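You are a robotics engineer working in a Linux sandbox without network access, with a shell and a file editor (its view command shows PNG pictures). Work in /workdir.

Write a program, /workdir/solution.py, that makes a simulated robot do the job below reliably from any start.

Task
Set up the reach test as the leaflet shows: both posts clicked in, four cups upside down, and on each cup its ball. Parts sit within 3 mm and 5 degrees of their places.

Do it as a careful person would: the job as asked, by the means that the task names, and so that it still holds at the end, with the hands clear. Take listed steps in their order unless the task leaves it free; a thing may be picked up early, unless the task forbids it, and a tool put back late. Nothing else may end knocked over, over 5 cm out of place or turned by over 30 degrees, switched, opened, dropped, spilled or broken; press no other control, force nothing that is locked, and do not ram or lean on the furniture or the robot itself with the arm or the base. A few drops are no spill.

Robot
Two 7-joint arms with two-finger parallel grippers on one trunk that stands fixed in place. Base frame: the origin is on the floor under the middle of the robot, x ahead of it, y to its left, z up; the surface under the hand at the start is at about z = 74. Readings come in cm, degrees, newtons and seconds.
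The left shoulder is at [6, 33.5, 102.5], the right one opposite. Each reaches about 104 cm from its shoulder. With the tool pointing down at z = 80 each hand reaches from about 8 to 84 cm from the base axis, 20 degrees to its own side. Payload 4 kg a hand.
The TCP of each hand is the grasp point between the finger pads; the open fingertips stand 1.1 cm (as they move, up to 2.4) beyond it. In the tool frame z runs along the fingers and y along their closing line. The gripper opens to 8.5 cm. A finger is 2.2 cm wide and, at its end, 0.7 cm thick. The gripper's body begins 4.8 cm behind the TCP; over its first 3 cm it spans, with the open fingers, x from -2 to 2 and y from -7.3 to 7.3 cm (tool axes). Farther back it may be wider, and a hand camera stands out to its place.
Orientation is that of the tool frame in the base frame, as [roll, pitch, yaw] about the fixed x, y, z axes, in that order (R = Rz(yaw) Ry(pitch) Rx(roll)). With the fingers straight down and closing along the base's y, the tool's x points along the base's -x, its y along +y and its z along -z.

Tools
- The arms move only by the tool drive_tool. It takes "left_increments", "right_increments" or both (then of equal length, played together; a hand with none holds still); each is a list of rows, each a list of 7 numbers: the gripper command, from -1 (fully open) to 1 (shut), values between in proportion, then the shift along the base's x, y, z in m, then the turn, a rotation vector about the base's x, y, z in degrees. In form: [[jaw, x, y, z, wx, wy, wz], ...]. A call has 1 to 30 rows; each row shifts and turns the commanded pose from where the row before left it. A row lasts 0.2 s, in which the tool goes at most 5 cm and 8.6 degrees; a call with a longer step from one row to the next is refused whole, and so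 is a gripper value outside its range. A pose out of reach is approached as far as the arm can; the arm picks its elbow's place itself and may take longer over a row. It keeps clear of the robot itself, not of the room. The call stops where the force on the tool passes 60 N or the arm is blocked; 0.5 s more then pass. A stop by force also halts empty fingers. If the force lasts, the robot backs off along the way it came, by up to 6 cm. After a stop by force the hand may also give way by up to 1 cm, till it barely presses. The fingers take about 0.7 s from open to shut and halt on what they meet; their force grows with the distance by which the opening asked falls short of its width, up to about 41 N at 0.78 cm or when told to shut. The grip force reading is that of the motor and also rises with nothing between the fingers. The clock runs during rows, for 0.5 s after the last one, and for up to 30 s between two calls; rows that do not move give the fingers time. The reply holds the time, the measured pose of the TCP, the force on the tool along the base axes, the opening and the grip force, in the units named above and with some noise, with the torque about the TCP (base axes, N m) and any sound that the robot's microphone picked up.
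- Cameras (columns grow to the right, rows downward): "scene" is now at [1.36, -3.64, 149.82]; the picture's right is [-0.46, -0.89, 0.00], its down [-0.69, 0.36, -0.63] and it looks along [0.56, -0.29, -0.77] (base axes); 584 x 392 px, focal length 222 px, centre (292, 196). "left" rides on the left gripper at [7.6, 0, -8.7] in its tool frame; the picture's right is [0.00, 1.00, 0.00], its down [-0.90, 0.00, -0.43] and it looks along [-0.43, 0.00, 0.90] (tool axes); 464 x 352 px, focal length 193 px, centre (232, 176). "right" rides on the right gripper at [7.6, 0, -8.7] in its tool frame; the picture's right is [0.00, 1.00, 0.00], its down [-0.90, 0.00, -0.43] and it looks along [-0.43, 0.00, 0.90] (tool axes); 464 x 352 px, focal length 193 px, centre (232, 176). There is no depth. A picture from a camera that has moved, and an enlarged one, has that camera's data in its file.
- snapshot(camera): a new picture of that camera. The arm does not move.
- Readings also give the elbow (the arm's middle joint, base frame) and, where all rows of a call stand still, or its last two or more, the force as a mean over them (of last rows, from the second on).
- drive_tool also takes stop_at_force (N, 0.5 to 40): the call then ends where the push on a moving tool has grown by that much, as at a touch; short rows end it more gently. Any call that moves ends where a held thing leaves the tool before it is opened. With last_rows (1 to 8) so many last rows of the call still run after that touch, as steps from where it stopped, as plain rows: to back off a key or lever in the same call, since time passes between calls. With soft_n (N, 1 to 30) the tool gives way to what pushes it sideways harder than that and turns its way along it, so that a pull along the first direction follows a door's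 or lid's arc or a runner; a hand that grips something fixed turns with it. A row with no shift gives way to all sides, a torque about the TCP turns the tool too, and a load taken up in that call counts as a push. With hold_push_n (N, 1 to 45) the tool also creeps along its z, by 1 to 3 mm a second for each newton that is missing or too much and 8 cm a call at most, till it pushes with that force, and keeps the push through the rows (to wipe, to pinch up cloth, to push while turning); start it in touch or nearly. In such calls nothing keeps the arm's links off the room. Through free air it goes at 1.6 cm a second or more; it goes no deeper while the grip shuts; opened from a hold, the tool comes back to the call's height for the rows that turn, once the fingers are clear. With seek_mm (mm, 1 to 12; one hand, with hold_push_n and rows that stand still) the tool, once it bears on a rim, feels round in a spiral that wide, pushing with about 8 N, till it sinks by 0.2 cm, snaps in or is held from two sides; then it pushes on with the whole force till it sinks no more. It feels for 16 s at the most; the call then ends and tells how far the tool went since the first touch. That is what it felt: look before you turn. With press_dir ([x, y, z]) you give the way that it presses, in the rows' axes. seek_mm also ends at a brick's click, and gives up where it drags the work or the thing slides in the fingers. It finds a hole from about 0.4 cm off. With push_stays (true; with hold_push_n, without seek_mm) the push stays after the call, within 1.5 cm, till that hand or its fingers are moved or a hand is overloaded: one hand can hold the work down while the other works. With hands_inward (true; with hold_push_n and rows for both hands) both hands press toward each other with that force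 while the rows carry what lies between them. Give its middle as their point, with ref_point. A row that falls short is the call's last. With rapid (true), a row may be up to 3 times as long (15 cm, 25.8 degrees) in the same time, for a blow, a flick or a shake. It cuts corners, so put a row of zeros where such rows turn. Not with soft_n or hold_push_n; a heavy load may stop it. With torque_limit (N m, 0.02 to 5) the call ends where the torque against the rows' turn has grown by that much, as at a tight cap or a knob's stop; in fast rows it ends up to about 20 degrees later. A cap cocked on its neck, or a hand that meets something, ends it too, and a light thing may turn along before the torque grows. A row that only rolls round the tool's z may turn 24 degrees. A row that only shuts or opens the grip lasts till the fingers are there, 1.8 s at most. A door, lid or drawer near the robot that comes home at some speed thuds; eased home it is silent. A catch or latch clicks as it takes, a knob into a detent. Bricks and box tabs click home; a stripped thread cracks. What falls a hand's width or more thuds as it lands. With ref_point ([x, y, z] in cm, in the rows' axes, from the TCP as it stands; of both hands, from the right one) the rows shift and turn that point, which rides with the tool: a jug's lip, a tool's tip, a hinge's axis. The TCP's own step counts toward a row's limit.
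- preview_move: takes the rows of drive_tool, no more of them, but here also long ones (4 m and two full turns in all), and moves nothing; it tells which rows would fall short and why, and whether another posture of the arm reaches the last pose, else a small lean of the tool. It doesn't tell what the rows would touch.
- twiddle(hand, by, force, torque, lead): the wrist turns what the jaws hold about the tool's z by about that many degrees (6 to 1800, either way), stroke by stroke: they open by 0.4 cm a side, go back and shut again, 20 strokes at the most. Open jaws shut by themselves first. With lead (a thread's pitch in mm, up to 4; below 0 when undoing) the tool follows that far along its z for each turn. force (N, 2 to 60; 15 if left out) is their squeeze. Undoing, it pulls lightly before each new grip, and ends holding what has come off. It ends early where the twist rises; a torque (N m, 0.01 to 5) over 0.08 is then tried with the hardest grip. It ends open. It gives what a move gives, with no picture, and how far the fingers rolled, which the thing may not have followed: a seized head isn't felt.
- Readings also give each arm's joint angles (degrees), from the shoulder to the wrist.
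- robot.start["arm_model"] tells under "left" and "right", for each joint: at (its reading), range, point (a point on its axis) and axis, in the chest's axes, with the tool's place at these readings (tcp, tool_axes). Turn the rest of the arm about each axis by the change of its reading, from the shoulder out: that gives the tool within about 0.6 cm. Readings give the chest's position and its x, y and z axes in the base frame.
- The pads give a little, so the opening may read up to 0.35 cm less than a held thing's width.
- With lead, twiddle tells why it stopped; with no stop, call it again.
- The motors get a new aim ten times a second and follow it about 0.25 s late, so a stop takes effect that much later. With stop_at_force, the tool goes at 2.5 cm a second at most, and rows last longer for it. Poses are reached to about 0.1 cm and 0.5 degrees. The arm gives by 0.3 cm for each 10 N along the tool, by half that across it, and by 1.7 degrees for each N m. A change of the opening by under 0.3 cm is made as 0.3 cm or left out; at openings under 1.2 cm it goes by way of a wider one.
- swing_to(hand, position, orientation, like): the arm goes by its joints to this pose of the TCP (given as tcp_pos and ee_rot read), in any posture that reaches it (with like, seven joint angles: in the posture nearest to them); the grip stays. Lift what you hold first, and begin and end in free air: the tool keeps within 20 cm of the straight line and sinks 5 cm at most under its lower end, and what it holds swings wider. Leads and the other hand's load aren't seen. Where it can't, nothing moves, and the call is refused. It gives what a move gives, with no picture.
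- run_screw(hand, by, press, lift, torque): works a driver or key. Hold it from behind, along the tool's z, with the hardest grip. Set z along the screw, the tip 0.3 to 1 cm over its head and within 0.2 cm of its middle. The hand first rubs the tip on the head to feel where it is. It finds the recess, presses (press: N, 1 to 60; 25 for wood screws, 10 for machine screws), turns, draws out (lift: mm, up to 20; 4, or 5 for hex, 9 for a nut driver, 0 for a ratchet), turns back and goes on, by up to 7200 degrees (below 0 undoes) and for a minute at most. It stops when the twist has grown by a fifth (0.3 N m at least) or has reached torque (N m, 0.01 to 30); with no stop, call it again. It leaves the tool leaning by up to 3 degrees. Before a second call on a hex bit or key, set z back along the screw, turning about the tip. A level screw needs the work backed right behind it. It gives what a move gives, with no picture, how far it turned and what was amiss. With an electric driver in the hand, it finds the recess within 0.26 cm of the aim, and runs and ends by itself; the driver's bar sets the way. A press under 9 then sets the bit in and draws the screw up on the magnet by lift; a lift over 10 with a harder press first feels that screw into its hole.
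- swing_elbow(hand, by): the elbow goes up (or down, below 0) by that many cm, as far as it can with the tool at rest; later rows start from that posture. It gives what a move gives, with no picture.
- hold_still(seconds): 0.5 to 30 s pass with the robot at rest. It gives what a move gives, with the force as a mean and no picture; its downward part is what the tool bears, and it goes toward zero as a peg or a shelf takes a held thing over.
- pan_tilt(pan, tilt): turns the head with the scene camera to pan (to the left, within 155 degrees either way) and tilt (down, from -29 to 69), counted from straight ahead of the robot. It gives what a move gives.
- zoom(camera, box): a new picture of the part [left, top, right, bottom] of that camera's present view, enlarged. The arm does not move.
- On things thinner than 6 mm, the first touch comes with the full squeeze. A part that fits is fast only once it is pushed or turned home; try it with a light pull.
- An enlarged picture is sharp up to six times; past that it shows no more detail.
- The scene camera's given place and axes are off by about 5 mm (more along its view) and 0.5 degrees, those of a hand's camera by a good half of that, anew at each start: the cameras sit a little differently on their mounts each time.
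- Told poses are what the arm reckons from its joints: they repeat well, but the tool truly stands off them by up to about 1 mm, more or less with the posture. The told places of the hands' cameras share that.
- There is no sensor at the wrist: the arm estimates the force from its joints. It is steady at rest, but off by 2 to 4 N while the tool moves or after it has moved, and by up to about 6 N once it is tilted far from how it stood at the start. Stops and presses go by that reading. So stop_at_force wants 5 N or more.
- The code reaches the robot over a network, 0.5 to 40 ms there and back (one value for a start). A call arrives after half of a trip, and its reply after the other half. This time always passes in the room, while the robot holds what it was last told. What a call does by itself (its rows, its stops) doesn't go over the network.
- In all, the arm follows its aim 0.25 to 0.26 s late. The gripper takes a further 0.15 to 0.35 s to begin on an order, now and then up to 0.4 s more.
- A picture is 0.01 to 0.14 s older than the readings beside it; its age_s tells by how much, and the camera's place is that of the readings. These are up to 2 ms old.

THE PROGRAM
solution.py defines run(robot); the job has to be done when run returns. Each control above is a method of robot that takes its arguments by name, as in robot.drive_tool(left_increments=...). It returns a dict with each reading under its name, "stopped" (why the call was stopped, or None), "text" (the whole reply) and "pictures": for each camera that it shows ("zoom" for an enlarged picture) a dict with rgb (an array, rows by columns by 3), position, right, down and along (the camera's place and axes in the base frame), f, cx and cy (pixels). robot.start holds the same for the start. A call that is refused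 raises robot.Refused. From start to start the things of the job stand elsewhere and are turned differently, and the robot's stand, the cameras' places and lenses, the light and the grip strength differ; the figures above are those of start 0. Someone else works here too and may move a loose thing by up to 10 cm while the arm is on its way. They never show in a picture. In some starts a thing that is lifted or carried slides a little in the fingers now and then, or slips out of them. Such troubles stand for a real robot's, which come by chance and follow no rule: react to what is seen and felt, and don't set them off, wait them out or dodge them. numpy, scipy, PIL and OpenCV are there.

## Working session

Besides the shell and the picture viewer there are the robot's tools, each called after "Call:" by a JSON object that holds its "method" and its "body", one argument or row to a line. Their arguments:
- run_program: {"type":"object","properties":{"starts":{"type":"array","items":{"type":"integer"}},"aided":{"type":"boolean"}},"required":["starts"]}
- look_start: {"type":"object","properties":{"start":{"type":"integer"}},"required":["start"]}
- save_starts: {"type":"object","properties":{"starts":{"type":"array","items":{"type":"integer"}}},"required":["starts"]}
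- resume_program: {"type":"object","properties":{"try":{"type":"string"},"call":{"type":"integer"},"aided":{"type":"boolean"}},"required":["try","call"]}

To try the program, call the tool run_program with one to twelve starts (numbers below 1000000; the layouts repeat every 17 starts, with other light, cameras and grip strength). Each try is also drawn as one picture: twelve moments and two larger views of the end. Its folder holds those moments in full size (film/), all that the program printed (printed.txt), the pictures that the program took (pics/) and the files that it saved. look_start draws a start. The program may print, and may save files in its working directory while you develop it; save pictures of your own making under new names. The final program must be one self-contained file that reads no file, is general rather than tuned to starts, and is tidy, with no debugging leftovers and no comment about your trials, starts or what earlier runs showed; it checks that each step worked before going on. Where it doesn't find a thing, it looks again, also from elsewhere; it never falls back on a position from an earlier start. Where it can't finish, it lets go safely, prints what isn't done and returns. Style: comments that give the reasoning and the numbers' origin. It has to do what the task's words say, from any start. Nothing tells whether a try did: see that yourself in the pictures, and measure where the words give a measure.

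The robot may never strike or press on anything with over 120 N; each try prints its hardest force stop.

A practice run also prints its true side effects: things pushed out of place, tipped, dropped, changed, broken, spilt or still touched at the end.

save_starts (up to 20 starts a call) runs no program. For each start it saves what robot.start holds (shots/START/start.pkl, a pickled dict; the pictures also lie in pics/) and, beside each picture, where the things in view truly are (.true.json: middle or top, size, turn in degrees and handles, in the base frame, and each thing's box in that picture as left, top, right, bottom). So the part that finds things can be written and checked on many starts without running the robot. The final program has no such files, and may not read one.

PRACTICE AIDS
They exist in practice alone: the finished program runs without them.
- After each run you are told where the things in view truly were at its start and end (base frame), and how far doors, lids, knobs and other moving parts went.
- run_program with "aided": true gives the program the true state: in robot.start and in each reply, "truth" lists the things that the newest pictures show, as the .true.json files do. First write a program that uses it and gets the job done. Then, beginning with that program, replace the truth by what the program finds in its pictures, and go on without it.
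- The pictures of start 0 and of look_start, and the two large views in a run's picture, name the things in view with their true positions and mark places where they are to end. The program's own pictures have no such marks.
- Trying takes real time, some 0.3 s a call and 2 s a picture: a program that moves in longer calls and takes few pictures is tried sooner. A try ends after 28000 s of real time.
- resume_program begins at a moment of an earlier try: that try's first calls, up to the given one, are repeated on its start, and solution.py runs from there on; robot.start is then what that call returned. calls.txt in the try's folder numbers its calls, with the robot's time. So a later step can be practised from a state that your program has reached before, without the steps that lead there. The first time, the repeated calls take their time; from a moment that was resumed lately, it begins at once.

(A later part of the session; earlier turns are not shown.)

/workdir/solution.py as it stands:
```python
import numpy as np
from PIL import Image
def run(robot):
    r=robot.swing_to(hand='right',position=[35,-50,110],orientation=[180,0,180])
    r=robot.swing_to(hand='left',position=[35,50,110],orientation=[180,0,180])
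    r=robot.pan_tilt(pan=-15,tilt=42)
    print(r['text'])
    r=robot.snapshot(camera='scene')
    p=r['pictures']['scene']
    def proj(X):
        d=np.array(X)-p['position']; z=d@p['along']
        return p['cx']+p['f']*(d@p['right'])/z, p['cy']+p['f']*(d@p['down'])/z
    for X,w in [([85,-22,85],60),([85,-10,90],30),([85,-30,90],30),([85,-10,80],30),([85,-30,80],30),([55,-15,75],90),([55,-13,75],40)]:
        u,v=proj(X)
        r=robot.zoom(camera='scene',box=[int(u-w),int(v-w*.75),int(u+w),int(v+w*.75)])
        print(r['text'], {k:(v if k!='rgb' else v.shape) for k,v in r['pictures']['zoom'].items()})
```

View /workdir/runs/002_start0/film.png

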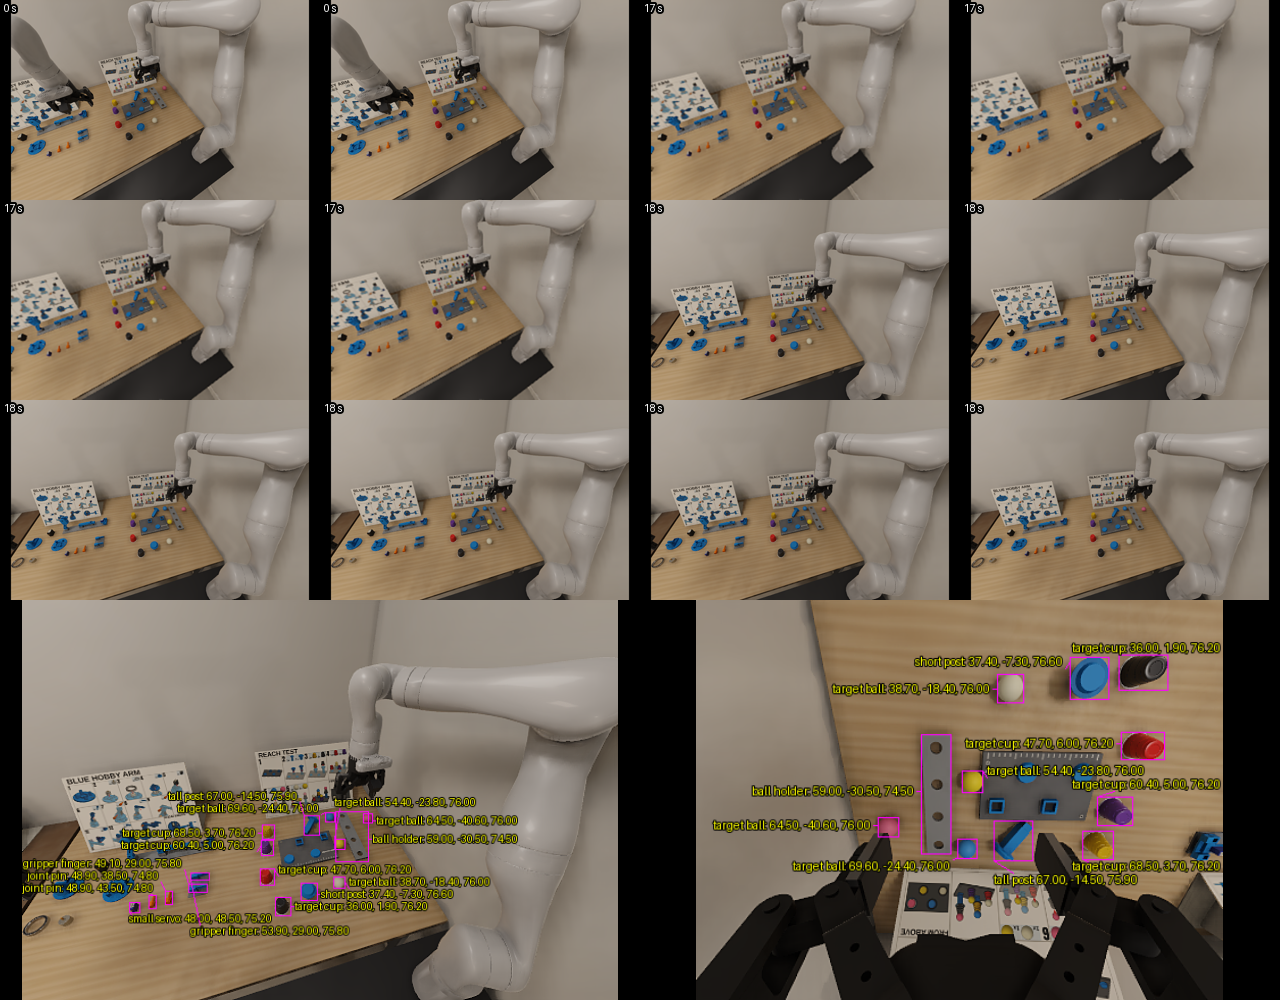

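```bash
cd /workdir; python3 -c "
from PIL import Image
W=Image.new('RGB',(584*3,392*3))
for j,i in enumerate(range(6,13)):
    W.paste(Image.open(f'runs/002_start0/pics/{i:03d}_zoom.png'),(584*(j%3),392*(j//3)))
W.save('v/a.png')
"
```

```text
(no output)
```

View /workdir/v/a.png

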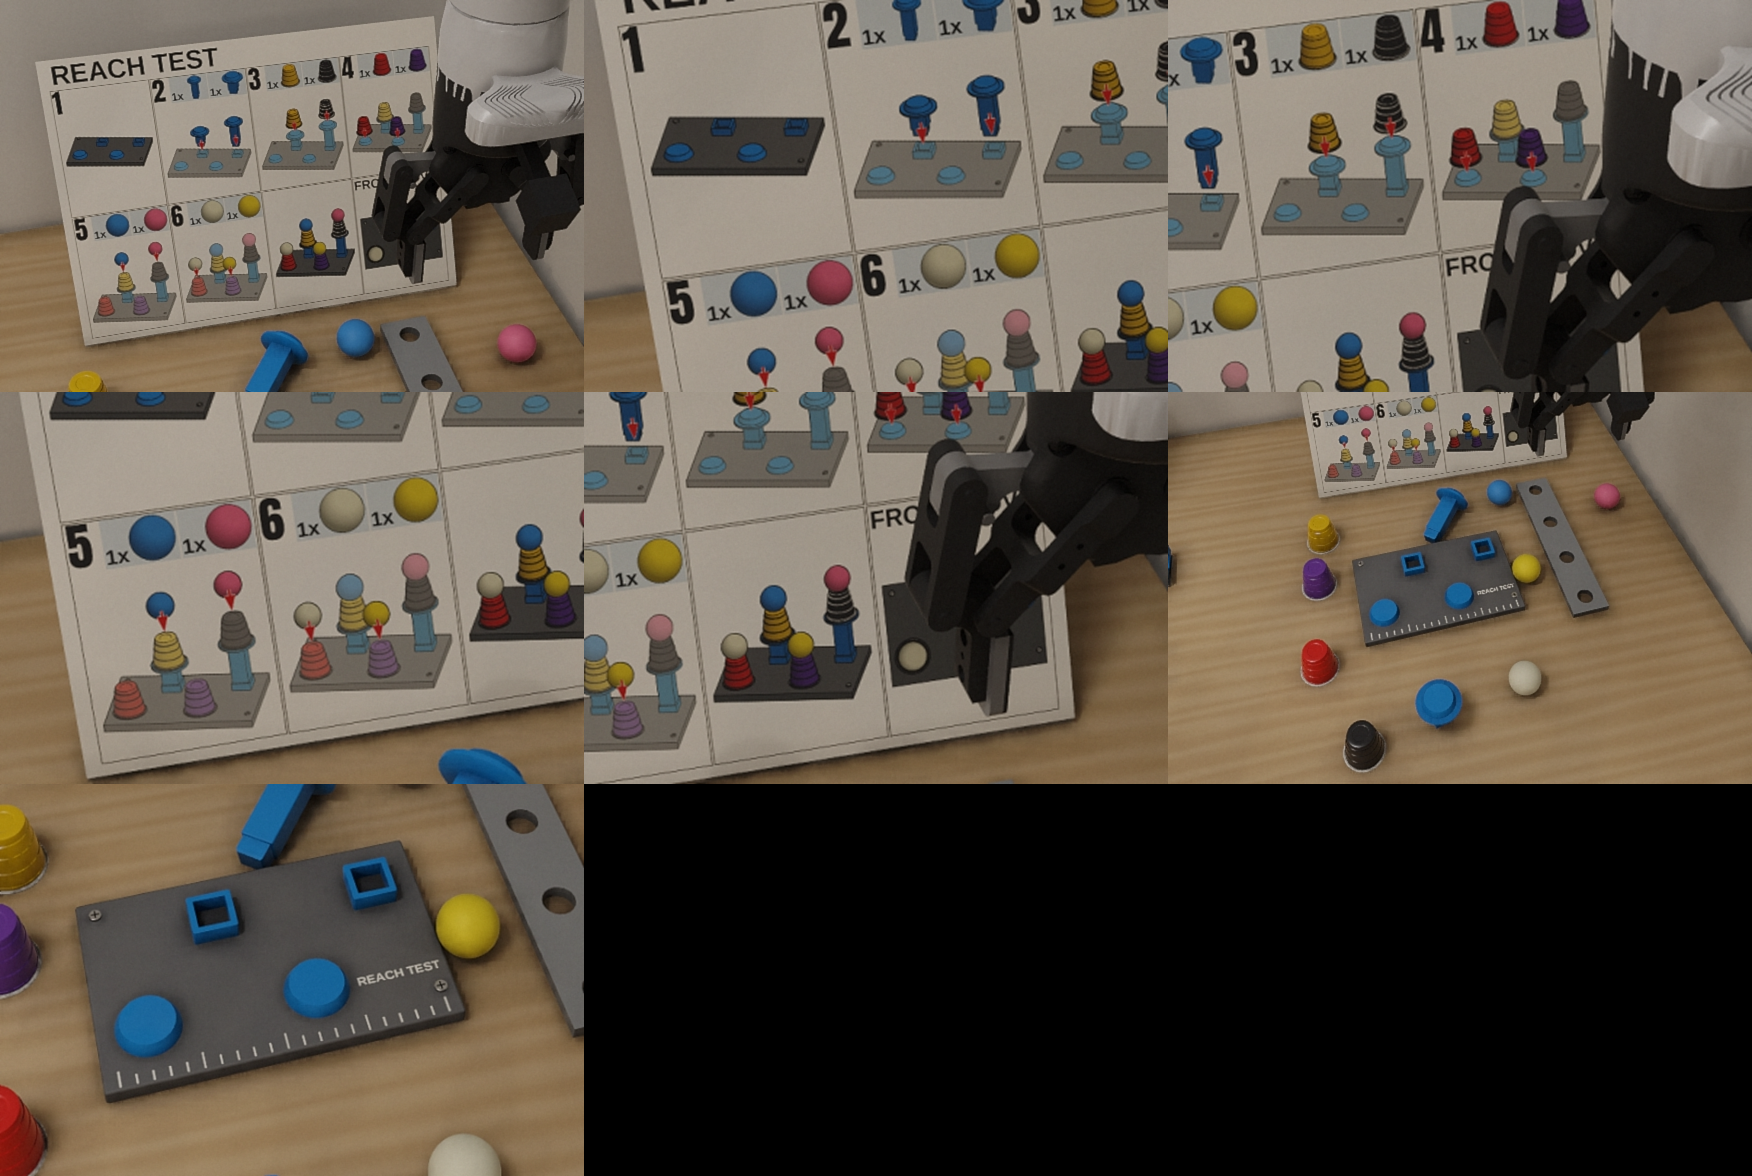

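```bash
cd /workdir; cat > dev.py <<'E'
import pickle,json,glob,os,numpy as np,cv2
from PIL import Image
def start(i): return pickle.load(open(f'/workdir/shots/{i}/start.pkl','rb'))
def loadpic(path):
    d=json.load(open(path.replace('.png','.json')))
    p={k:(np.array(v) if isinstance(v,list) else v) for k,v in d.items()}
    p['rgb']=np.array(Image.open(path).convert('RGB')); return p
def proj(p,X):
    d=np.asarray(X,float)-p['position']; z=d@p['along']
    return np.stack([p['cx']+p['f']*(d@p['right'])/z, p['cy']+p['f']*(d@p['down'])/z],-1)
def back(p,u,v,z):
    r=p['along']+p['right']*(u-p['cx'])/p['f']+p['down']*(v-p['cy'])/p['f']
    return p['position']+r*(z-p['position'][2])/r[2]
def ortho(p,z,x0,x1,y0,y1,s,grid=10):
    xs=np.arange(x1,x0,-1/s); ys=np.arange(y1,y0,-1/s)
    X,Y=np.meshgrid(xs,ys,indexing='ij')
    uv=(proj(p,np.stack([X,Y,np.full_like(X,z)],-1))-0.5).astype(np.float32)
    im=cv2.remap(p['rgb'],uv[...,0],uv[...,1],cv2.INTER_CUBIC)
    if grid:
        o=im.copy()
        for x in np.arange(np.ceil(x0/grid)*grid,x1,grid):
            r=int(round((x1-x)*s)); cv2.line(o,(0,r),(im.shape[1],r),(0,255,0),1); cv2.putText(im,f'{x:g}',(2,r-2),0,.35,(255,255,0))
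        for y in np.arange(np.ceil(y0/grid)*grid,y1,grid):
            c=int(round((y1-y)*s)); cv2.line(o,(c,0),(c,im.shape[0]),(0,255,0),1); cv2.putText(im,f'{y:g}',(c+2,10),0,.35,(255,255,0))
        im=cv2.addWeighted(im,.7,o,.3,0)
    return im
def sheet(ims,n,path='/workdir/v/a.png',labels=None):
    h=max(i.shape[0] for i in ims); w=max(i.shape[1] for i in ims)
    W=np.zeros((h*((len(ims)+n-1)//n),w*n,3),np.uint8)
    for j,i in enumerate(ims):
        i=i.copy()
        if labels: cv2.putText(i,str(labels[j]),(4,i.shape[0]-6),0,.5,(255,0,255),2)
        W[h*(j//n):h*(j//n)+i.shape[0],w*(j%n):w*(j%n)+i.shape[1]]=i
    Image.fromarray(W).save(path)
E
python3 -c "
from dev import *
L=[0,1,2,3,8,11,12,15,16]
sheet([ortho(start(i)['pictures']['scene'],74,10,115,-70,50,4.5) for i in L],3,labels=L)
"
```

```text
(no output)
```

View /workdir/v/a.png

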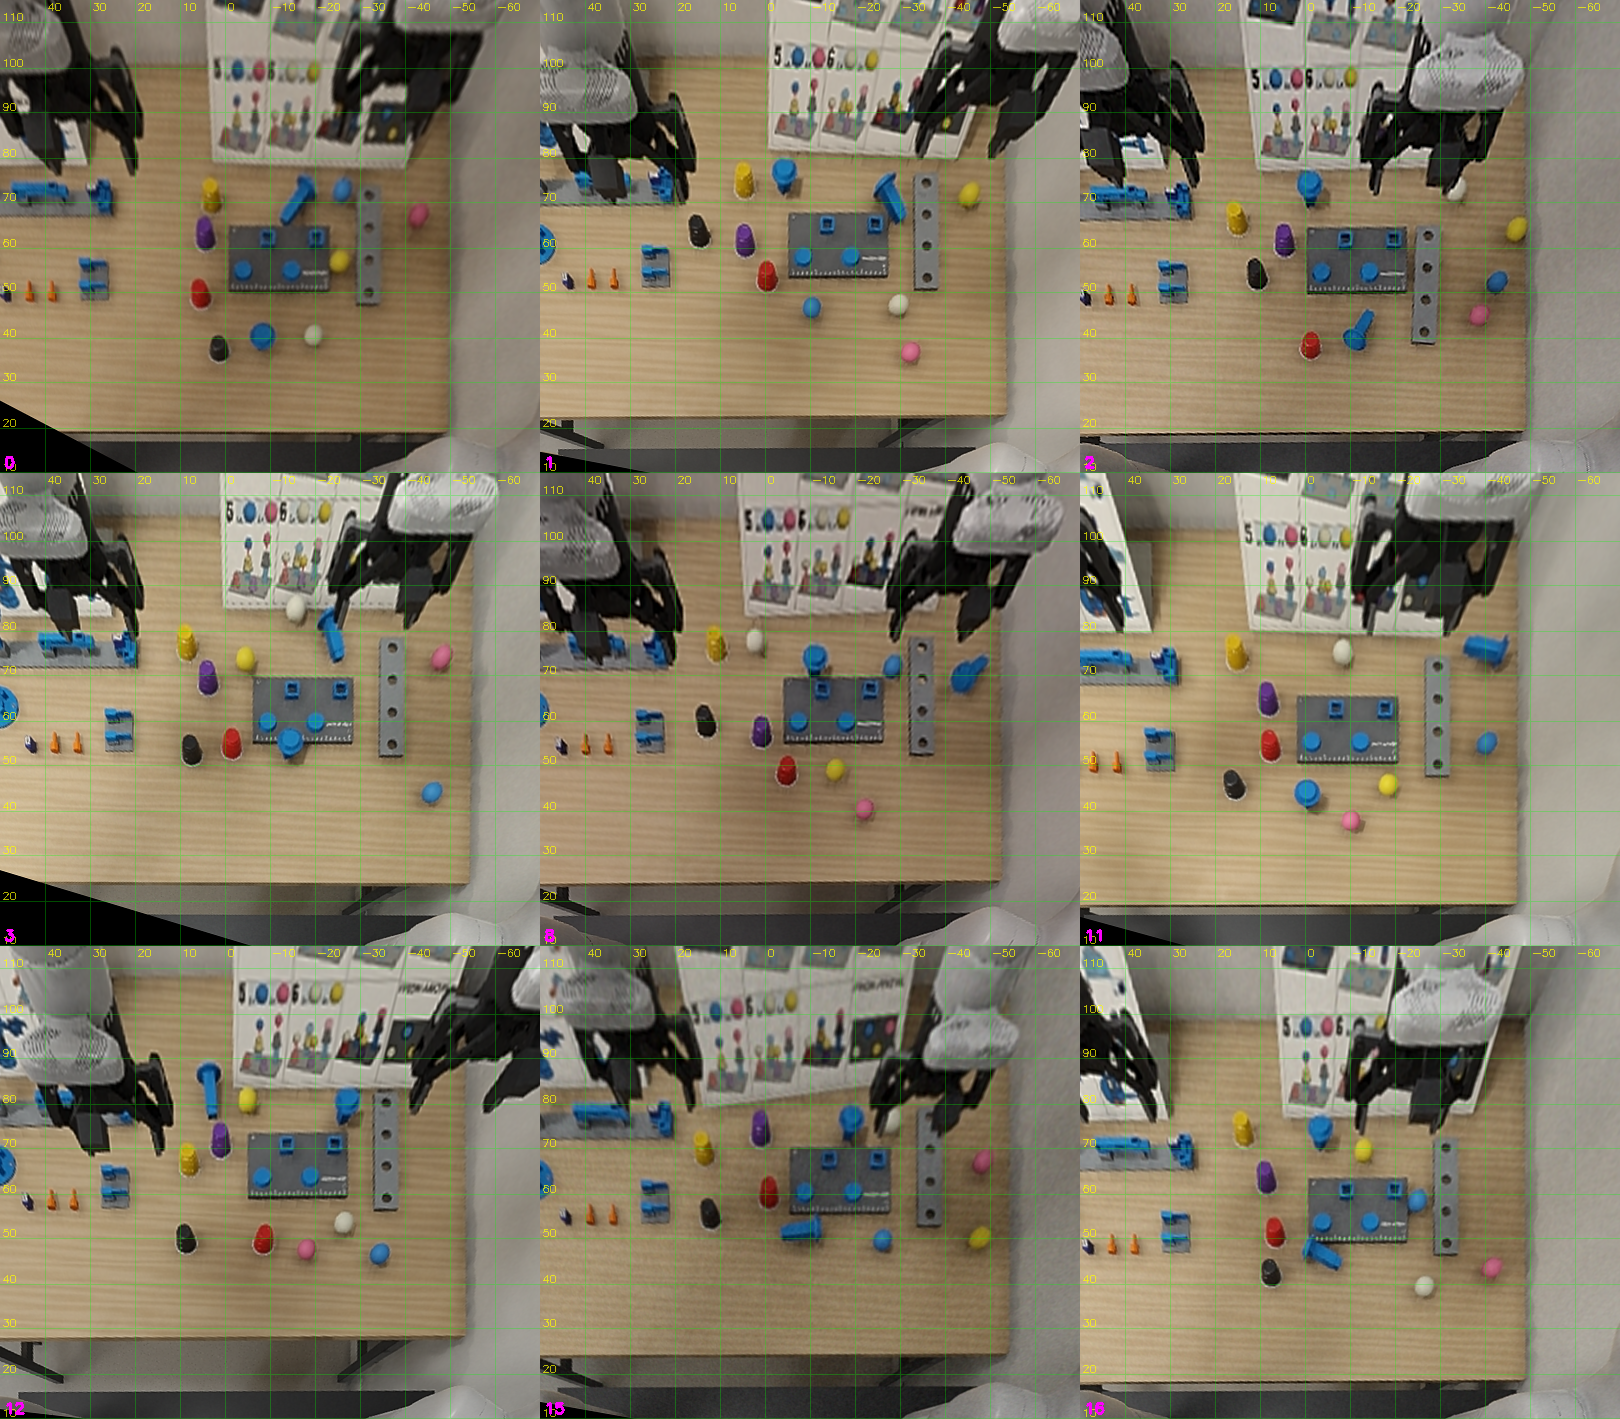

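```bash
cd /workdir; cat > base.py <<'E'
import numpy as np, time, pickle
from scipy.spatial.transform import Rotation as Rot
def R_of(rpy): return Rot.from_euler('xyz',rpy,degrees=True).as_matrix()
def rv(v): return Rot.from_rotvec(np.radians(v)).as_matrix()
DOWN=np.diag([-1.,1,-1])
def toolR(yaw,tilt=0,tdir=0):
    a=np.radians(tdir)
    return rv(tilt*np.array([np.sin(a),-np.cos(a),0]))@rv([0,0,yaw])@DOWN
class B:
    def __init__(s,robot):
        s.r=robot; s.st=robot.start; s.jaw={'left':-1,'right':-1}
    def pose(s,h): return np.array(s.st[h+'_tcp_pos']),R_of(s.st[h+'_ee_rot'])
    def go(s,h,p,R=None,step=4,rs=8,**kw):
        p0,R0=s.pose(h)
        if R is None: R=R0
        d=np.array(p)-p0; w=Rot.from_matrix(R@R0.T).as_rotvec(degrees=True)
        n=max(1,int(np.ceil(max(np.linalg.norm(d)/step,np.linalg.norm(w)/rs))))
        rows=[[s.jaw[h],*(d/n/100),*(w/n)]]*n
        while rows:
            t=time.time()
            s.st=s.r.drive_tool(**{h+'_increments':[[float(x) for x in r] for r in rows[:30]]},**kw); rows=rows[30:]
            s.log(h,time.time()-t)
            if s.st['stopped']: break
        return s.st
    def grip(s,h,j):
        s.jaw[h]=j
        s.st=s.r.drive_tool(**{h+'_increments':[[j,0,0,0,0,0,0]]}); s.log(h)
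    def log(s,h,t=0):
        st=s.st
        print(f"{t:.1f}",st['time_s'],h,st[h+'_tcp_pos'],st[h+'_ee_rot'],'q',st[h+'_joint angles'],'el',st[h+'_elbow'],'F',st[h+'_force'],'w',st[h+'_grip_width'],st[h+'_grip_force'],st['stopped'],list(st.get('pictures',{})))
    def zoom(s,cam,X,w):
        p=s.cam(cam); d=np.array(X)-p['position']; z=d@p['along']
        u=p['cx']+p['f']*(d@p['right'])/z; v=p['cy']+p['f']*(d@p['down'])/z
        W,H=(584,392) if cam=='scene' else (464,352)
        a=p['f']*w/z; a=min(a,W/2); b=a*H/W
        u=np.clip(u,a,W-a); v=np.clip(v,b,H-b)
        return s.r.zoom(camera=cam,box=[float(u-a),float(v-b),float(u+a),float(v+b)])['pictures']['zoom']
    def cam(s,cam):
        if cam=='scene': return s.scene
        p,R=s.pose(cam)
        return dict(position=p+R@[7.6,0,-8.7],right=R@[0,1,0],down=R@[-.903,0,-.43],along=R@[-.43,0,.903],f=193.3,cx=232,cy=176)
E
cat > body.py <<'E'
def run(robot):
    b=B(robot)
    h='left'
    b.go(h,[45,25,110],DOWN)
    print(b.st['text'])
    b.st=robot.swing_elbow(hand=h,by=5); b.log(h); print(b.st['text'])
    b.st=robot.swing_elbow(hand=h,by=-3); b.log(h)
    b.st=robot.swing_elbow(hand=h,by=5); b.log(h)
    for p,R in [([45,45,110],DOWN),([65,45,110],DOWN),([65,10,110],DOWN),([45,10,110],DOWN),([45,25,110],DOWN),([45,25,110],toolR(90)),([45,25,110],toolR(0)),([45,25,110],toolR(-90)),([45,25,110],toolR(0)),([45,25,110],toolR(0,40,0)),([45,25,110],toolR(0,40,90)),([45,25,110],toolR(0,40,270)),([45,25,110],DOWN)]:
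        b.go(h,p,R)
    for i in range(3):
        b.st=robot.drive_tool(left_increments=[[-1,0,0,0,0,0,0]]*10); b.log(h)
    r=robot.preview_move(left_increments=[[-1,.2,0,0,0,0,0],[-1,.2,0,0,0,0,0]]); print(r)
    h='right'
    b.go(h,[50,-10,110],DOWN)
    b.st=robot.swing_elbow(hand=h,by=5); b.log(h); print(b.st['text'])
    b.go(h,[50,-20,110],DOWN)
    b.go(h,[50,-10,110],DOWN)
E
cat base.py body.py > solution.py
```

```text
(no output)
```

Call:
{"method": "run_program", "body": {
  "starts": [0]
}}

```text
start 0: the program ran to its end; ended at 48 s after 25 calls; force stops 0; side effects: none; picture: runs/003_start0/film.png
truly, at the start (base frame, cm): target cup middle [47.7, 6.0, 76.2], turned 93.0 degrees; target ball middle [38.7, -18.4, 76.0], turned -66.0 degrees; target cup middle [68.5, 3.7, 76.2], turned 121.0 degrees; target ball middle [69.6, -24.4, 76.0], turned 69.0 degrees; target cup middle [60.4, 5.0, 76.2], turned 103.0 degrees; target ball middle [54.4, -23.8, 76.0], turned -176.0 degrees; target cup middle [36.0, 1.9, 76.2], turned 92.0 degrees; target ball middle [64.5, -40.6, 76.0], turned 0.0 degrees; short post middle [37.4, -7.3, 76.6], turned 106.0 degrees; tall post middle [67.0, -14.5, 75.9], turned 140.0 degrees; ball holder middle [59.0, -30.5, 74.5], turned -90.0 degrees; gripper finger middle [49.1, 29.0, 75.8], turned -90.0 degrees; gripper finger middle [53.9, 29.0, 75.8], turned -90.0 degrees; finger stand middle [51.5, 29.5, 74.7], turned -90.0 degrees; joint pin middle [48.9, 38.5, 74.8], turned -90.0 degrees; gripper palm middle [68.5, 27.7, 76.3], turned -90.0 degrees
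truly, at the end (base frame, cm): target cup middle [47.7, 6.0, 76.2], turned 93.0 degrees; target ball middle [38.7, -18.4, 76.0], turned -66.0 degrees; target cup middle [68.5, 3.7, 76.2], turned 121.0 degrees; target ball middle [69.6, -24.4, 76.0], turned 69.0 degrees; target cup middle [60.4, 5.0, 76.2], turned 103.0 degrees; target ball middle [54.4, -23.8, 76.0], turned -176.0 degrees; target cup middle [36.0, 1.9, 76.2], turned 92.0 degrees; target ball middle [64.5, -40.6, 76.0], turned 0.0 degrees; short post middle [37.4, -7.3, 76.6], turned 106.0 degrees; tall post middle [67.0, -14.5, 75.9], turned 140.0 degrees; gripper finger middle [49.1, 29.0, 75.8], turned -90.0 degrees; gripper finger middle [53.9, 29.0, 75.8], turned -90.0 degrees; finger stand middle [51.5, 29.5, 74.7], turned -90.0 degrees; joint pin middle [48.9, 38.5, 74.8], turned -90.0 degrees; joint pin middle [48.9, 43.5, 74.8], turned -90.0 degrees; gripper palm middle [68.5, 27.7, 76.3], turned -90.0 degrees
[45.03, 24.99, 109.98] [180.0, 0.2, -179.9] q [-35.4, 26.2, -73.9, 81.9, 25.2, 90.2, 143.2] el [20.1, 44.29, 140.51] F [-0.6, -0.2, -0.5] w 8.53 0.1 None []
0.0 37.9 left [45.02, 25.01, 109.96] [180.0, 0.2, -179.9] q [-35.5, 26.2, -74.0, 82.0, 25.2, 90.1, 143.2] el [20.1, 44.29, 140.51] F [-0.1, -0.1, -0.9] w 8.53 0.0 None []
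0.0 40.4 left [45.02, 25.01, 109.96] [180.0, 0.2, -179.9] q [-35.5, 26.2, -74.0, 82.0, 25.2, 90.1, 143.2] el [20.1, 44.29, 140.51] F [-0.1, -0.1, -0.9] w 8.53 0.0 None []
0.0 42.9 left [45.02, 25.01, 109.96] [180.0, 0.2, -179.9] q [-35.5, 26.2, -74.0, 82.0, 25.2, 90.1, 143.2] el [20.1, 44.29, 140.51] F [-0.1, -0.1, -0.9] w 8.53 0.1 None []
{'stopped': None, 'text': 'left hand would fall short: row 2 (row 2: joint 6 at its end (1 is at the shoulder); short by 17.0 cm and 0.0 degrees; no clear posture reaches the last pose from here)', 'left hand would fall short': 'row 2 (row 2: joint 6 at its end (1 is at the shoulder); short by 17.0 cm and 0.0 degrees; no clear posture reaches the last pose from here)', 'pictures': {}}
1.1 44.0 right [49.95, -9.99, 109.94] [-179.9, 0.0, 180.0] q [3.2, 32.6, -48.8, 62.2, 24.1, 94.6, 134.9] el [28.32, -32.5, 138.2] F [-0.2, -1.2, 0.6] w 8.53 0.0 None []
0.0 45.5 right [50.0, -10.01, 110.02] [180.0, 0.1, 180.0] q [13.4, 27.8, -25.8, 62.7, 11.8, 91.7, 143.9] el [25.02, -29.09, 139.8] F [0.3, 1.2, 0.5] w 8.53 0.0 None []
time_s: 45.5
left_tcp_pos: [45.02, 25.0, 109.95]
left_ee_rot: [180.0, 0.2, -179.9]
left_force: [0.2, -0.3, -0.1]
left_ft_torque: [-0.05, 0.1, 0.23]
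left_grip_width: 8.53
left_grip_force: 0.0
left_joint angles: [-35.4, 26.2, -74.0, 82.0, 25.2, 90.1, 143.2]
left_elbow: [20.1, 44.29, 140.51]
right_tcp_pos: [50.0, -10.01, 110.02]
right_ee_rot: [180.0, 0.1, 180.0]
right_force: [0.3, 1.2, 0.5]
right_ft_torque: [-0.15, 0.06, 0.03]
right_grip_width: 8.53
right_grip_force: 0.0
right_joint angles: [13.4, 27.8, -25.8, 62.7, 11.8, 91.7, 143.9]
right_elbow: [25.02, -29.09, 139.8]
right hand out of reach, approached as far as the arm can: row 1
chest position: [0.01, 0.02, 102.5]
chest axes: [[1.0, 0.0, 0.0], [0.0, 1.0, 0.0], [0.0, 0.0, 1.0]]
head pan, tilt: [-27.6, 50.8]
1.1 46.8 right [49.97, -20.0, 110.03] [179.9, 0.1, 180.0] q [0.0, 22.1, -25.8, 71.2, 9.3, 88.6, 155.7] el [21.5, -33.6, 141.61] F [0.7, 0.4, 0.6] w 8.53 0.0 None []
1.0 47.9 right [50.02, -9.98, 109.98] [-179.9, 0.1, 180.0] q [13.1, 28.1, -26.8, 62.5, 12.4, 92.0, 143.4] el [25.22, -29.21, 139.72] F [-0.6, 0.6, 0.8] w 8.53 0.1 None []
```

```bash
cd /workdir; d=$(ls -d runs/* | tail -1); cat $d/printed.txt | cut -c1-400; ls $d/pics | wc -l
```

```text
0.8 1.3 left [45.02, 25.0, 110.05] [180.0, 0.1, -179.9] q [-17.2, 15.1, -38.3, 82.3, 9.3, 85.7, 159.2] el [15.89, 36.79, 143.21] F [0.1, 0.0, -0.5] w 8.53 0.1 None []
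time_s: 1.3
left_tcp_pos: [45.02, 25.0, 110.05]
left_ee_rot: [180.0, 0.1, -179.9]
left_force: [0.1, 0.0, -0.5]
left_ft_torque: [-0.29, -0.04, 0.06]
left_grip_width: 8.53
left_grip_force: 0.1
left_joint angles: [-17.2, 15.1, -38.3, 82.3, 9.3, 85.7, 159.2]
left_elbow: [15.89, 36.79, 143.21]
right_tcp_pos: [50.19, -20.83, 105.39]
right_ee_rot: [180.0, 0.1, -179.9]
right_force: [0.4, 0.7, 0.7]
right_ft_torque: [-0.1, 0.05, 0.01]
right_grip_width: 8.53
right_grip_force: 0.0
right_joint angles: [-15.5, 28.4, -50.8, 78.2, 21.8, 83.4, 145.8]
right_elbow: [24.7, -38.98, 139.72]
left joints allow a turn about the tool's z of: [20.0, -350.0]
chest position: [0.01, 0.02, 102.5]
chest axes: [[1.0, 0.0001, 0.0], [-0.0001, 1.0, 0.0], [0.0, 0.0, 1.0]]
head pan, tilt: [-27.6, 50.8]
0.0 2.1 left [45.04, 24.96, 110.04] [179.9, 0.1, -179.9] q [-17.1, 15.1, -38.3, 82.3, 9.4, 85.7, 159.0] el [15.89, 36.79, 143.21] F [0.1, 0.0, -0.5] w 8.53 0.0 None []
time_s: 2.1
left_tcp_pos: [45.04, 24.96, 110.04]
left_ee_rot: [179.9, 0.1, -179.9]
left_force: [0.1, 0.0, -0.5]
left_ft_torque: [-0.29, -0.04, 0.06]
left_grip_width: 8.53
left_grip_force: 0.0
left_joint angles: [-17.1, 15.1, -38.3, 82.3, 9.4, 85.7, 159.0]
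left_elbow: [15.89, 36.79, 143.21]
left hand out of reach, approached as far as the arm can: row 1
right_tcp_pos: [50.18, -20.86, 105.39]
right_ee_rot: [180.0, 0.0, 180.0]
right_force: [0.3, 0.5, 0.8]
right_ft_torque: [-0.08, 0.03, 0.01]
right_grip_width: 8.53
right_grip_force: 0.1
right_joint angles: [-15.5, 28.4, -50.8, 78.2, 21.8, 83.3, 145.8]
right_elbow: [24.7, -38.98, 139.72]
chest position: [0.01, 0.02, 102.5]
chest axes: [[1.0, 0.0, 0.0], [0.0, 1.0, 0.0], [0.0, 0.0, 1.0]]
head pan, tilt: [-27.6, 50.8]
0.0 4.0 left [45.06, 24.97, 110.02] [179.9, 0.1, -179.9] q [-34.8, 25.6, -72.5, 81.8, 24.4, 90.0, 144.0] el [19.91, 43.91, 140.71] F [-0.3, -0.4, -0.1] w 8.53 0.0 None []
0.0 5.8 left [45.03, 24.97, 110.03] [179.9, 0.1, -179.9] q [-18.0, 15.3, -39.6, 82.3, 9.8, 85.8, 158.6] el [16.0, 37.0, 143.19] F [0.8, -0.7, -1.2] w 8.53 0.0 None []
1.7 7.6 left [44.92, 45.09, 109.98] [-179.9, 0.1, -180.0] q [-60.6, 24.8, -67.2, 80.4, 22.6, 89.4, 175.3] el [13.59, 48.4, 140.91] F [0.9, -1.1, -0.6] w 8.53 0.1 None []
1.3 9.9 left [65.03, 44.86, 109.92] [180.0, -0.2, -179.9] q [-23.2, 55.8, -78.6, 25.6, 64.2, 116.1, 175.1] el [37.18, 47.61, 126.71] F [-0.7, -0.8, -1.9] w 8.53 0.1 None []
2.0 13.2 left [65.09, 12.72, 110.06] [-179.9, 0.0, 179.6] q [17.0, 57.2, -44.5, 6.0, 42.0, 118.4, 158.6] el [39.8, 23.41, 125.7] F [0.7, -1.3, -1.3] w 8.53 0.0 None []
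1.7 15.4 left [44.9, 10.09, 109.98] [179.9, 0.3, -179.8] q [-2.3, 27.8, -56.4, 72.3, 23.2, 91.2, 129.6] el [25.11, 34.58, 139.9] F [-0.5, 0.4, 0.5] w 8.53 0.0 None []
0.9 16.7 left [44.97, 25.01, 110.04] [180.0, 0.0, -180.0] q [-29.9, 20.4, -59.7, 81.9, 17.4, 87.6, 151.1] el [17.81, 40.8, 142.08] F [0.4, 0.0, -0.3] w 8.53 0.0 None []
1.6 19.6 left [45.03, 24.91, 109.97] [-180.0, -0.2, -89.9] q [-17.3, 15.2, -38.5, 82.3, 9.3, 85.6, 69.0] el [16.0, 36.81, 143.2] F [0.0, -0.5, 0.6] w 8.53 0.0 None []
2.1 22.5 left [45.06, 25.08, 109.98] [179.9, -0.1, 179.8] q [-29.6, 20.3, -59.1, 81.9, 17.4, 87.6, 151.5] el [17.8, 40.68, 142.09] F [1.6, -0.7, -0.9] w 8.53 0.0 None []
1.9 25.0 left [44.86, 24.91, 109.91] [179.8, 0.3, 114.1] q [-28.9, 57.1, -118.3, 82.6, 56.8, 117.3, 175.2] el [35.98, 51.2, 125.8] F [0.4, 1.2, -1.3] w 8.53 0.0 None []
1.9 27.3 left [45.03, 25.02, 109.98] [-179.7, -0.3, -179.8] q [-36.4, 41.2, -96.9, 81.6, 41.3, 100.8, 126.5] el [27.2, 50.21, 134.59] F [-0.3, -0.2, 0.0] w 8.53 0.2 None []
1.3 29.0 left [45.01, 24.98, 110.0] [179.6, 40.4, 179.9] q [-66.2, 32.1, -124.2, 119.8, 66.6, 68.5, 101.7] el [13.39, 53.69, 138.41] F [0.8, -1.5, -2.6] w 8.53 0.0 None []
1.5 31.2 left [44.98, 24.99, 110.01] [140.3, 0.0, -179.8] q [4.3, 34.2, -55.4, 77.3, 49.5, 116.2, 125.2] el [29.2, 32.09, 137.59] F [0.8, 0.9, 0.9] w 8.53 0.0 None []
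1.9 33.8 left [44.97, 25.0, 110.06] [-140.1, 0.1, 179.7] q [-64.6, 43.8, -90.9, 90.9, 6.9, 73.4, 159.3] el [17.21, 59.41, 133.31] F [-0.4, -2.2, -2.2] w 8.53 0.0 None []
1.1 35.4 left [45.03, 24.99, 109.98] [180.0, 0.2, -179.9] q [-35.4, 26.2, -73.9, 81.9, 25.2, 90.2, 143.2] el [20.1, 44.29, 140.51] F [-0.6, -0.2, -0.5] w 8.53 0.1 None []
0.0 37.9 left [45.02, 25.01, 109.96] [180.0, 0.2, -179.9] q [-35.5, 26.2, -74.0, 82.0, 25.2, 90.1, 143.2] el [20.1, 44.29, 140.51] F [-0.1, -0.1, -0.9] w 8.53 0.0 None []
0.0 40.4 left [45.02, 25.01, 109.96] [180.0, 0.2, -179.9] q [-35.5, 26.2, -74.0, 82.0, 25.2, 90.1, 143.2] el [20.1, 44.29, 140.51] F [-0.1, -0.1, -0.9] w 8.53 0.0 None []
0.0 42.9 left [45.02, 25.01, 109.96] [180.0, 0.2, -179.9] q [-35.5, 26.2, -74.0, 82.0, 25.2, 90.1, 143.2] el [20.1, 44.29, 140.51] F [-0.1, -0.1, -0.9] w 8.53 0.1 None []
{'stopped': None, 'text': 'left hand would fall short: row 2 (row 2: joint 6 at its end (1 is at the shoulder); short by 17.0 cm and 0.0 degrees; no clear posture reaches the last pose from here)', 'left hand would fall short': 'row 2 (row 2: joint 6 at its end (1 is at the shoulder); short by 17.0 cm and 0.0 degrees; no clear posture reaches the last pose from here)', 'pictures': {}}
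1.1 44.0 right [49.95, -9.99, 109.94] [-179.9, 0.0, 180.0] q [3.2, 32.6, -48.8, 62.2, 24.1, 94.6, 134.9] el [28.32, -32.5, 138.2] F [-0.2, -1.2, 0.6] w 8.53 0.0 None []
0.0 45.5 right [50.0, -10.01, 110.02] [180.0, 0.1, 180.0] q [13.4, 27.8, -25.8, 62.7, 11.8, 91.7, 143.9] el [25.02, -29.09, 139.8] F [0.3, 1.2, 0.5] w 8.53 0.0 None []
time_s: 45.5
left_tcp_pos: [45.02, 25.0, 109.95]
left_ee_rot: [180.0, 0.2, -179.9]
left_force: [0.2, -0.3, -0.1]
left_ft_torque: [-0.05, 0.1, 0.23]
left_grip_width: 8.53
left_grip_force: 0.0
left_joint angles: [-35.4, 26.2, -74.0, 82.0, 25.2, 90.1, 143.2]
left_elbow: [20.1, 44.29, 140.51]
right_tcp_pos: [50.0, -10.01, 110.02]
right_ee_rot: [180.0, 0.1, 180.0]
right_force: [0.3, 1.2, 0.5]
right_ft_torque: [-0.15, 0.06, 0.03]
right_grip_width: 8.53
right_grip_force: 0.0
right_joint angles: [13.4, 27.8, -25.8, 62.7, 11.8, 91.7, 143.9]
right_elbow: [25.02, -29.09, 139.8]
right hand out of reach, approached as far as the arm can: row 1
chest position: [0.01, 0.02, 102.5]
chest axes: [[1.0, 0.0, 0.0], [0.0, 1.0, 0.0], [0.0, 0.0, 1.0]]
head pan, tilt: [-27.6, 50.8]
1.1 46.8 right [49.97, -20.0, 110.03] [179.9, 0.1, 180.0] q [0.0, 22.1, -25.8, 71.2, 9.3, 88.6, 155.7] el [21.5, -33.6, 141.61] F [0.7, 0.4, 0.6] w 8.53 0.0 None []
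1.0 47.9 right [50.02, -9.98, 109.98] [-179.9, 0.1, 180.0] q [13.1, 28.1, -26.8, 62.5, 12.4, 92.0, 143.4] el [25.22, -29.21, 139.72] F [-0.6, 0.6, 0.8] w 8.53 0.1 None []
6
```

```bash
cd /workdir; cat > body.py <<'E'
def run(robot):
    b=B(robot)
    h='right'
    b.go(h,[50,-12,105],DOWN)
    b.st=robot.swing_elbow(hand=h,by=5); b.log(h)
    b.go(h,[54,-11,92],DOWN)
    robot.snapshot(camera=h)
    b.zoom(h,[56.5,-11.5,75],14)
    b.zoom(h,[60.5,-9,75],4)
    b.zoom(h,[53,-14,75],4)
    b.zoom(h,[67,-14.5,76],7)
    b.go(h,[64,-6,88],toolR(70,20,120))
    robot.snapshot(camera=h)
    b.zoom(h,[67,-14.5,76],7)
    b.zoom(h,[60.5,-9,75],4)
    b.go(h,[55,-10,100],toolR(90,20,120))
    b.go(h,[38,-12,96],toolR(90,0,120))
    b.go(h,[42,-20,84],toolR(90,10,270))
    robot.snapshot(camera=h)
    b.zoom(h,[37.4,-7.3,76.6],6)
    b.zoom(h,[47.7,6,76.2],6)
    b.zoom(h,[53,-14,75],4)
    b.go(h,[42,-15,100],toolR(90,0,270))
    # look at the right gripper with the left camera
    b.go('left',[42,20,108],toolR(0))
    b.go(h,[55,-12,98],toolR(0))
    r=robot.pan_tilt(pan=-12,tilt=42); b.scene=robot.snapshot(camera='scene')['pictures']['scene']
    b.go('left',[30,18,104],toolR(-20,55,130))
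    b.zoom('left',[55,-12,108],22)
    b.go(h,[55,-12,98],toolR(90))
    b.zoom('left',[55,-12,108],22)
    b.grip(h,0)
    b.zoom('left',[55,-12,104],12)
    b.zoom('scene',[55,-12,108],22)
    b.grip(h,1)
    b.zoom('left',[55,-12,104],12)
    robot.snapshot(camera=h)
    pickle.dump(b.st,open('st.pkl','wb'))
E
cat base.py body.py > solution.py
```

```text
(no output)
```

Call:
{"method": "run_program", "body": {
  "starts": [0],
  "aided": true
}}

```text
start 0: the program crashed; ended at 19 s after 26 calls; force stops 0; side effects: none; picture: runs/004_start0/film.png
truly, at the start (base frame, cm): target cup middle [47.7, 6.0, 76.2], turned 93.0 degrees; target ball middle [38.7, -18.4, 76.0], turned -66.0 degrees; target cup middle [68.5, 3.7, 76.2], turned 121.0 degrees; target ball middle [69.6, -24.4, 76.0], turned 69.0 degrees; target cup middle [60.4, 5.0, 76.2], turned 103.0 degrees; target ball middle [54.4, -23.8, 76.0], turned -176.0 degrees; target cup middle [36.0, 1.9, 76.2], turned 92.0 degrees; target ball middle [64.5, -40.6, 76.0], turned 0.0 degrees; short post middle [37.4, -7.3, 76.6], turned 106.0 degrees; tall post middle [67.0, -14.5, 75.9], turned 140.0 degrees; ball holder middle [59.0, -30.5, 74.5], turned -90.0 degrees; gripper finger middle [49.1, 29.0, 75.8], turned -90.0 degrees; gripper finger middle [53.9, 29.0, 75.8], turned -90.0 degrees; finger stand middle [51.5, 29.5, 74.7], turned -90.0 degrees; joint pin middle [48.9, 38.5, 74.8], turned -90.0 degrees; gripper palm middle [68.5, 27.7, 76.3], turned -90.0 degrees
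truly, at the end (base frame, cm): target cup middle [47.7, 6.0, 76.2], turned 93.0 degrees; target ball middle [38.7, -18.4, 76.0], turned -66.0 degrees; target cup middle [68.5, 3.7, 76.2], turned 121.0 degrees; target ball middle [69.6, -24.4, 76.0], turned 69.0 degrees; target cup middle [60.4, 5.0, 76.2], turned 103.0 degrees; target ball middle [54.4, -23.8, 76.0], turned -176.0 degrees; target cup middle [36.0, 1.9, 76.2], turned 92.0 degrees; target ball middle [64.5, -40.6, 76.0], turned 0.0 degrees; short post middle [37.4, -7.3, 76.6], turned 106.0 degrees; tall post middle [67.0, -14.5, 75.9], turned 140.0 degrees; ball holder middle [59.0, -30.5, 74.5], turned -90.0 degrees; gripper finger middle [49.1, 29.0, 75.8], turned -90.0 degrees; finger stand middle [51.5, 29.5, 74.7], turned -90.0 degrees; gripper finger middle [53.9, 29.0, 75.8], turned -90.0 degrees; joint pin middle [48.9, 38.5, 74.8], turned -90.0 degrees; joint pin middle [48.9, 43.5, 74.8], turned -90.0 degrees
27.8, 79.4, 18.7, 66.3, 141.2] el [32.0, -29.58, 135.4] F [-1.6, 0.2, 2.1] w 8.53 0.0 None []
1.7 6.6 right [61.6, -7.2, 88.91] [166.4, 7.8, -128.0] q [-5.3, 85.0, -111.7, 59.2, 83.2, 102.7, 175.3] el [47.6, -38.3, 106.79] F [-0.6, 0.5, 0.9] w 8.53 0.0 None []
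0.8 7.8 right [61.36, -7.34, 89.18] [166.4, 8.2, -127.0] q [-2.4, 90.4, -125.6, 60.1, 95.2, 111.4, 175.3] el [48.0, -36.32, 102.7] F [-1.0, -0.6, 0.4] w 8.53 0.0 None []
1.3 9.8 right [38.03, -12.12, 96.03] [-179.9, 0.0, -89.9] q [-11.0, 68.4, -112.1, 103.9, 63.0, 104.6, 169.4] el [43.9, -41.79, 118.51] F [0.4, 1.0, 0.5] w 8.53 0.0 None []
1.3 11.9 right [40.43, -15.3, 88.38] [-179.4, -7.0, -88.8] q [-11.2, 74.6, -103.5, 107.6, 70.7, 104.8, 171.6] el [45.4, -42.1, 114.2] F [-1.8, -0.1, 0.6] w 8.53 0.0 stopped in row 4 (right hand): the arm was blocked; the commanded pose is now the measured one []
1.0 13.0 right [41.99, -14.95, 99.99] [179.9, 0.1, -89.9] q [-12.0, 71.5, -120.5, 95.7, 65.9, 116.5, 175.5] el [44.5, -42.82, 116.4] F [-0.2, -0.6, 0.4] w 8.53 0.1 None []
0.7 13.9 left [42.0, 20.02, 108.02] [-179.9, 0.2, -179.9] q [-11.8, 13.2, -40.0, 88.4, 8.6, 81.3, 151.2] el [14.9, 35.61, 143.49] F [-0.3, -1.2, 0.0] w 8.53 0.2 None []
1.0 15.1 right [43.45, -13.89, 99.55] [180.0, -0.5, -101.7] q [-13.3, 66.9, -112.3, 92.8, 64.2, 109.7, 169.7] el [43.08, -43.2, 119.5] F [0.5, 1.6, 3.6] w 8.53 0.0 stopped in row 4 (right hand): the arm was blocked (forearm on something outside); the commanded pose is now the measured one []
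2.4 18.6 left [30.02, 18.0, 104.04] [144.2, -44.9, 175.4] q [36.9, 36.9, -6.1, 80.6, 10.1, 117.4, 156.1] el [26.5, 18.28, 136.2] F [-0.3, 1.5, 1.6] w 8.53 0.0 None []
Traceback (most recent call last):
  File "solution.py", line 70, in run
    b.zoom('left',[55,-12,108],22)
    ~~~~~~^^^^^^^^^^^^^^^^^^^^^^^^
  File "solution.py", line 37, in zoom
    return s.r.zoom(camera=cam,box=[float(u-a),float(v-b),float(u+a),float(v+b)])['pictures']['zoom']
           ~~~~~~~~^^^^^^^^^^^^^^^^^^^^^^^^^^^^^^^^^^^^^^^^^^^^^^^^^^^^^^^^^^^^^^
Refused: 715.8786833219826 is not a number from 0 to 464
```

```bash
cd /workdir; d=$(ls -d runs/* | tail -1); ls $d $d/pics/*.png; python3 -c "
from dev import *
F=sorted(glob.glob('$d/pics/*.png'))[3:]
sheet([loadpic(f)['rgb'] for f in F[:12]],4,labels=[f[-13:] for f in F])
"
```

```text
runs/004_start0/pics/000_left.png
runs/004_start0/pics/000_right.png
runs/004_start0/pics/000_scene.png
runs/004_start0/pics/004_right.png
runs/004_start0/pics/005_zoom.png
runs/004_start0/pics/006_zoom.png
runs/004_start0/pics/007_zoom.png
runs/004_start0/pics/008_zoom.png
runs/004_start0/pics/011_right.png
runs/004_start0/pics/012_zoom.png
runs/004_start0/pics/013_zoom.png
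runs/004_start0/pics/018_right.png
runs/004_start0/pics/019_zoom.png
runs/004_start0/pics/020_zoom.png
runs/004_start0/pics/021_zoom.png
runs/004_start0/pics/026_scene.png

runs/004_start0:
calls.txt
film
film.png
pics
printed.txt
solution.py
```

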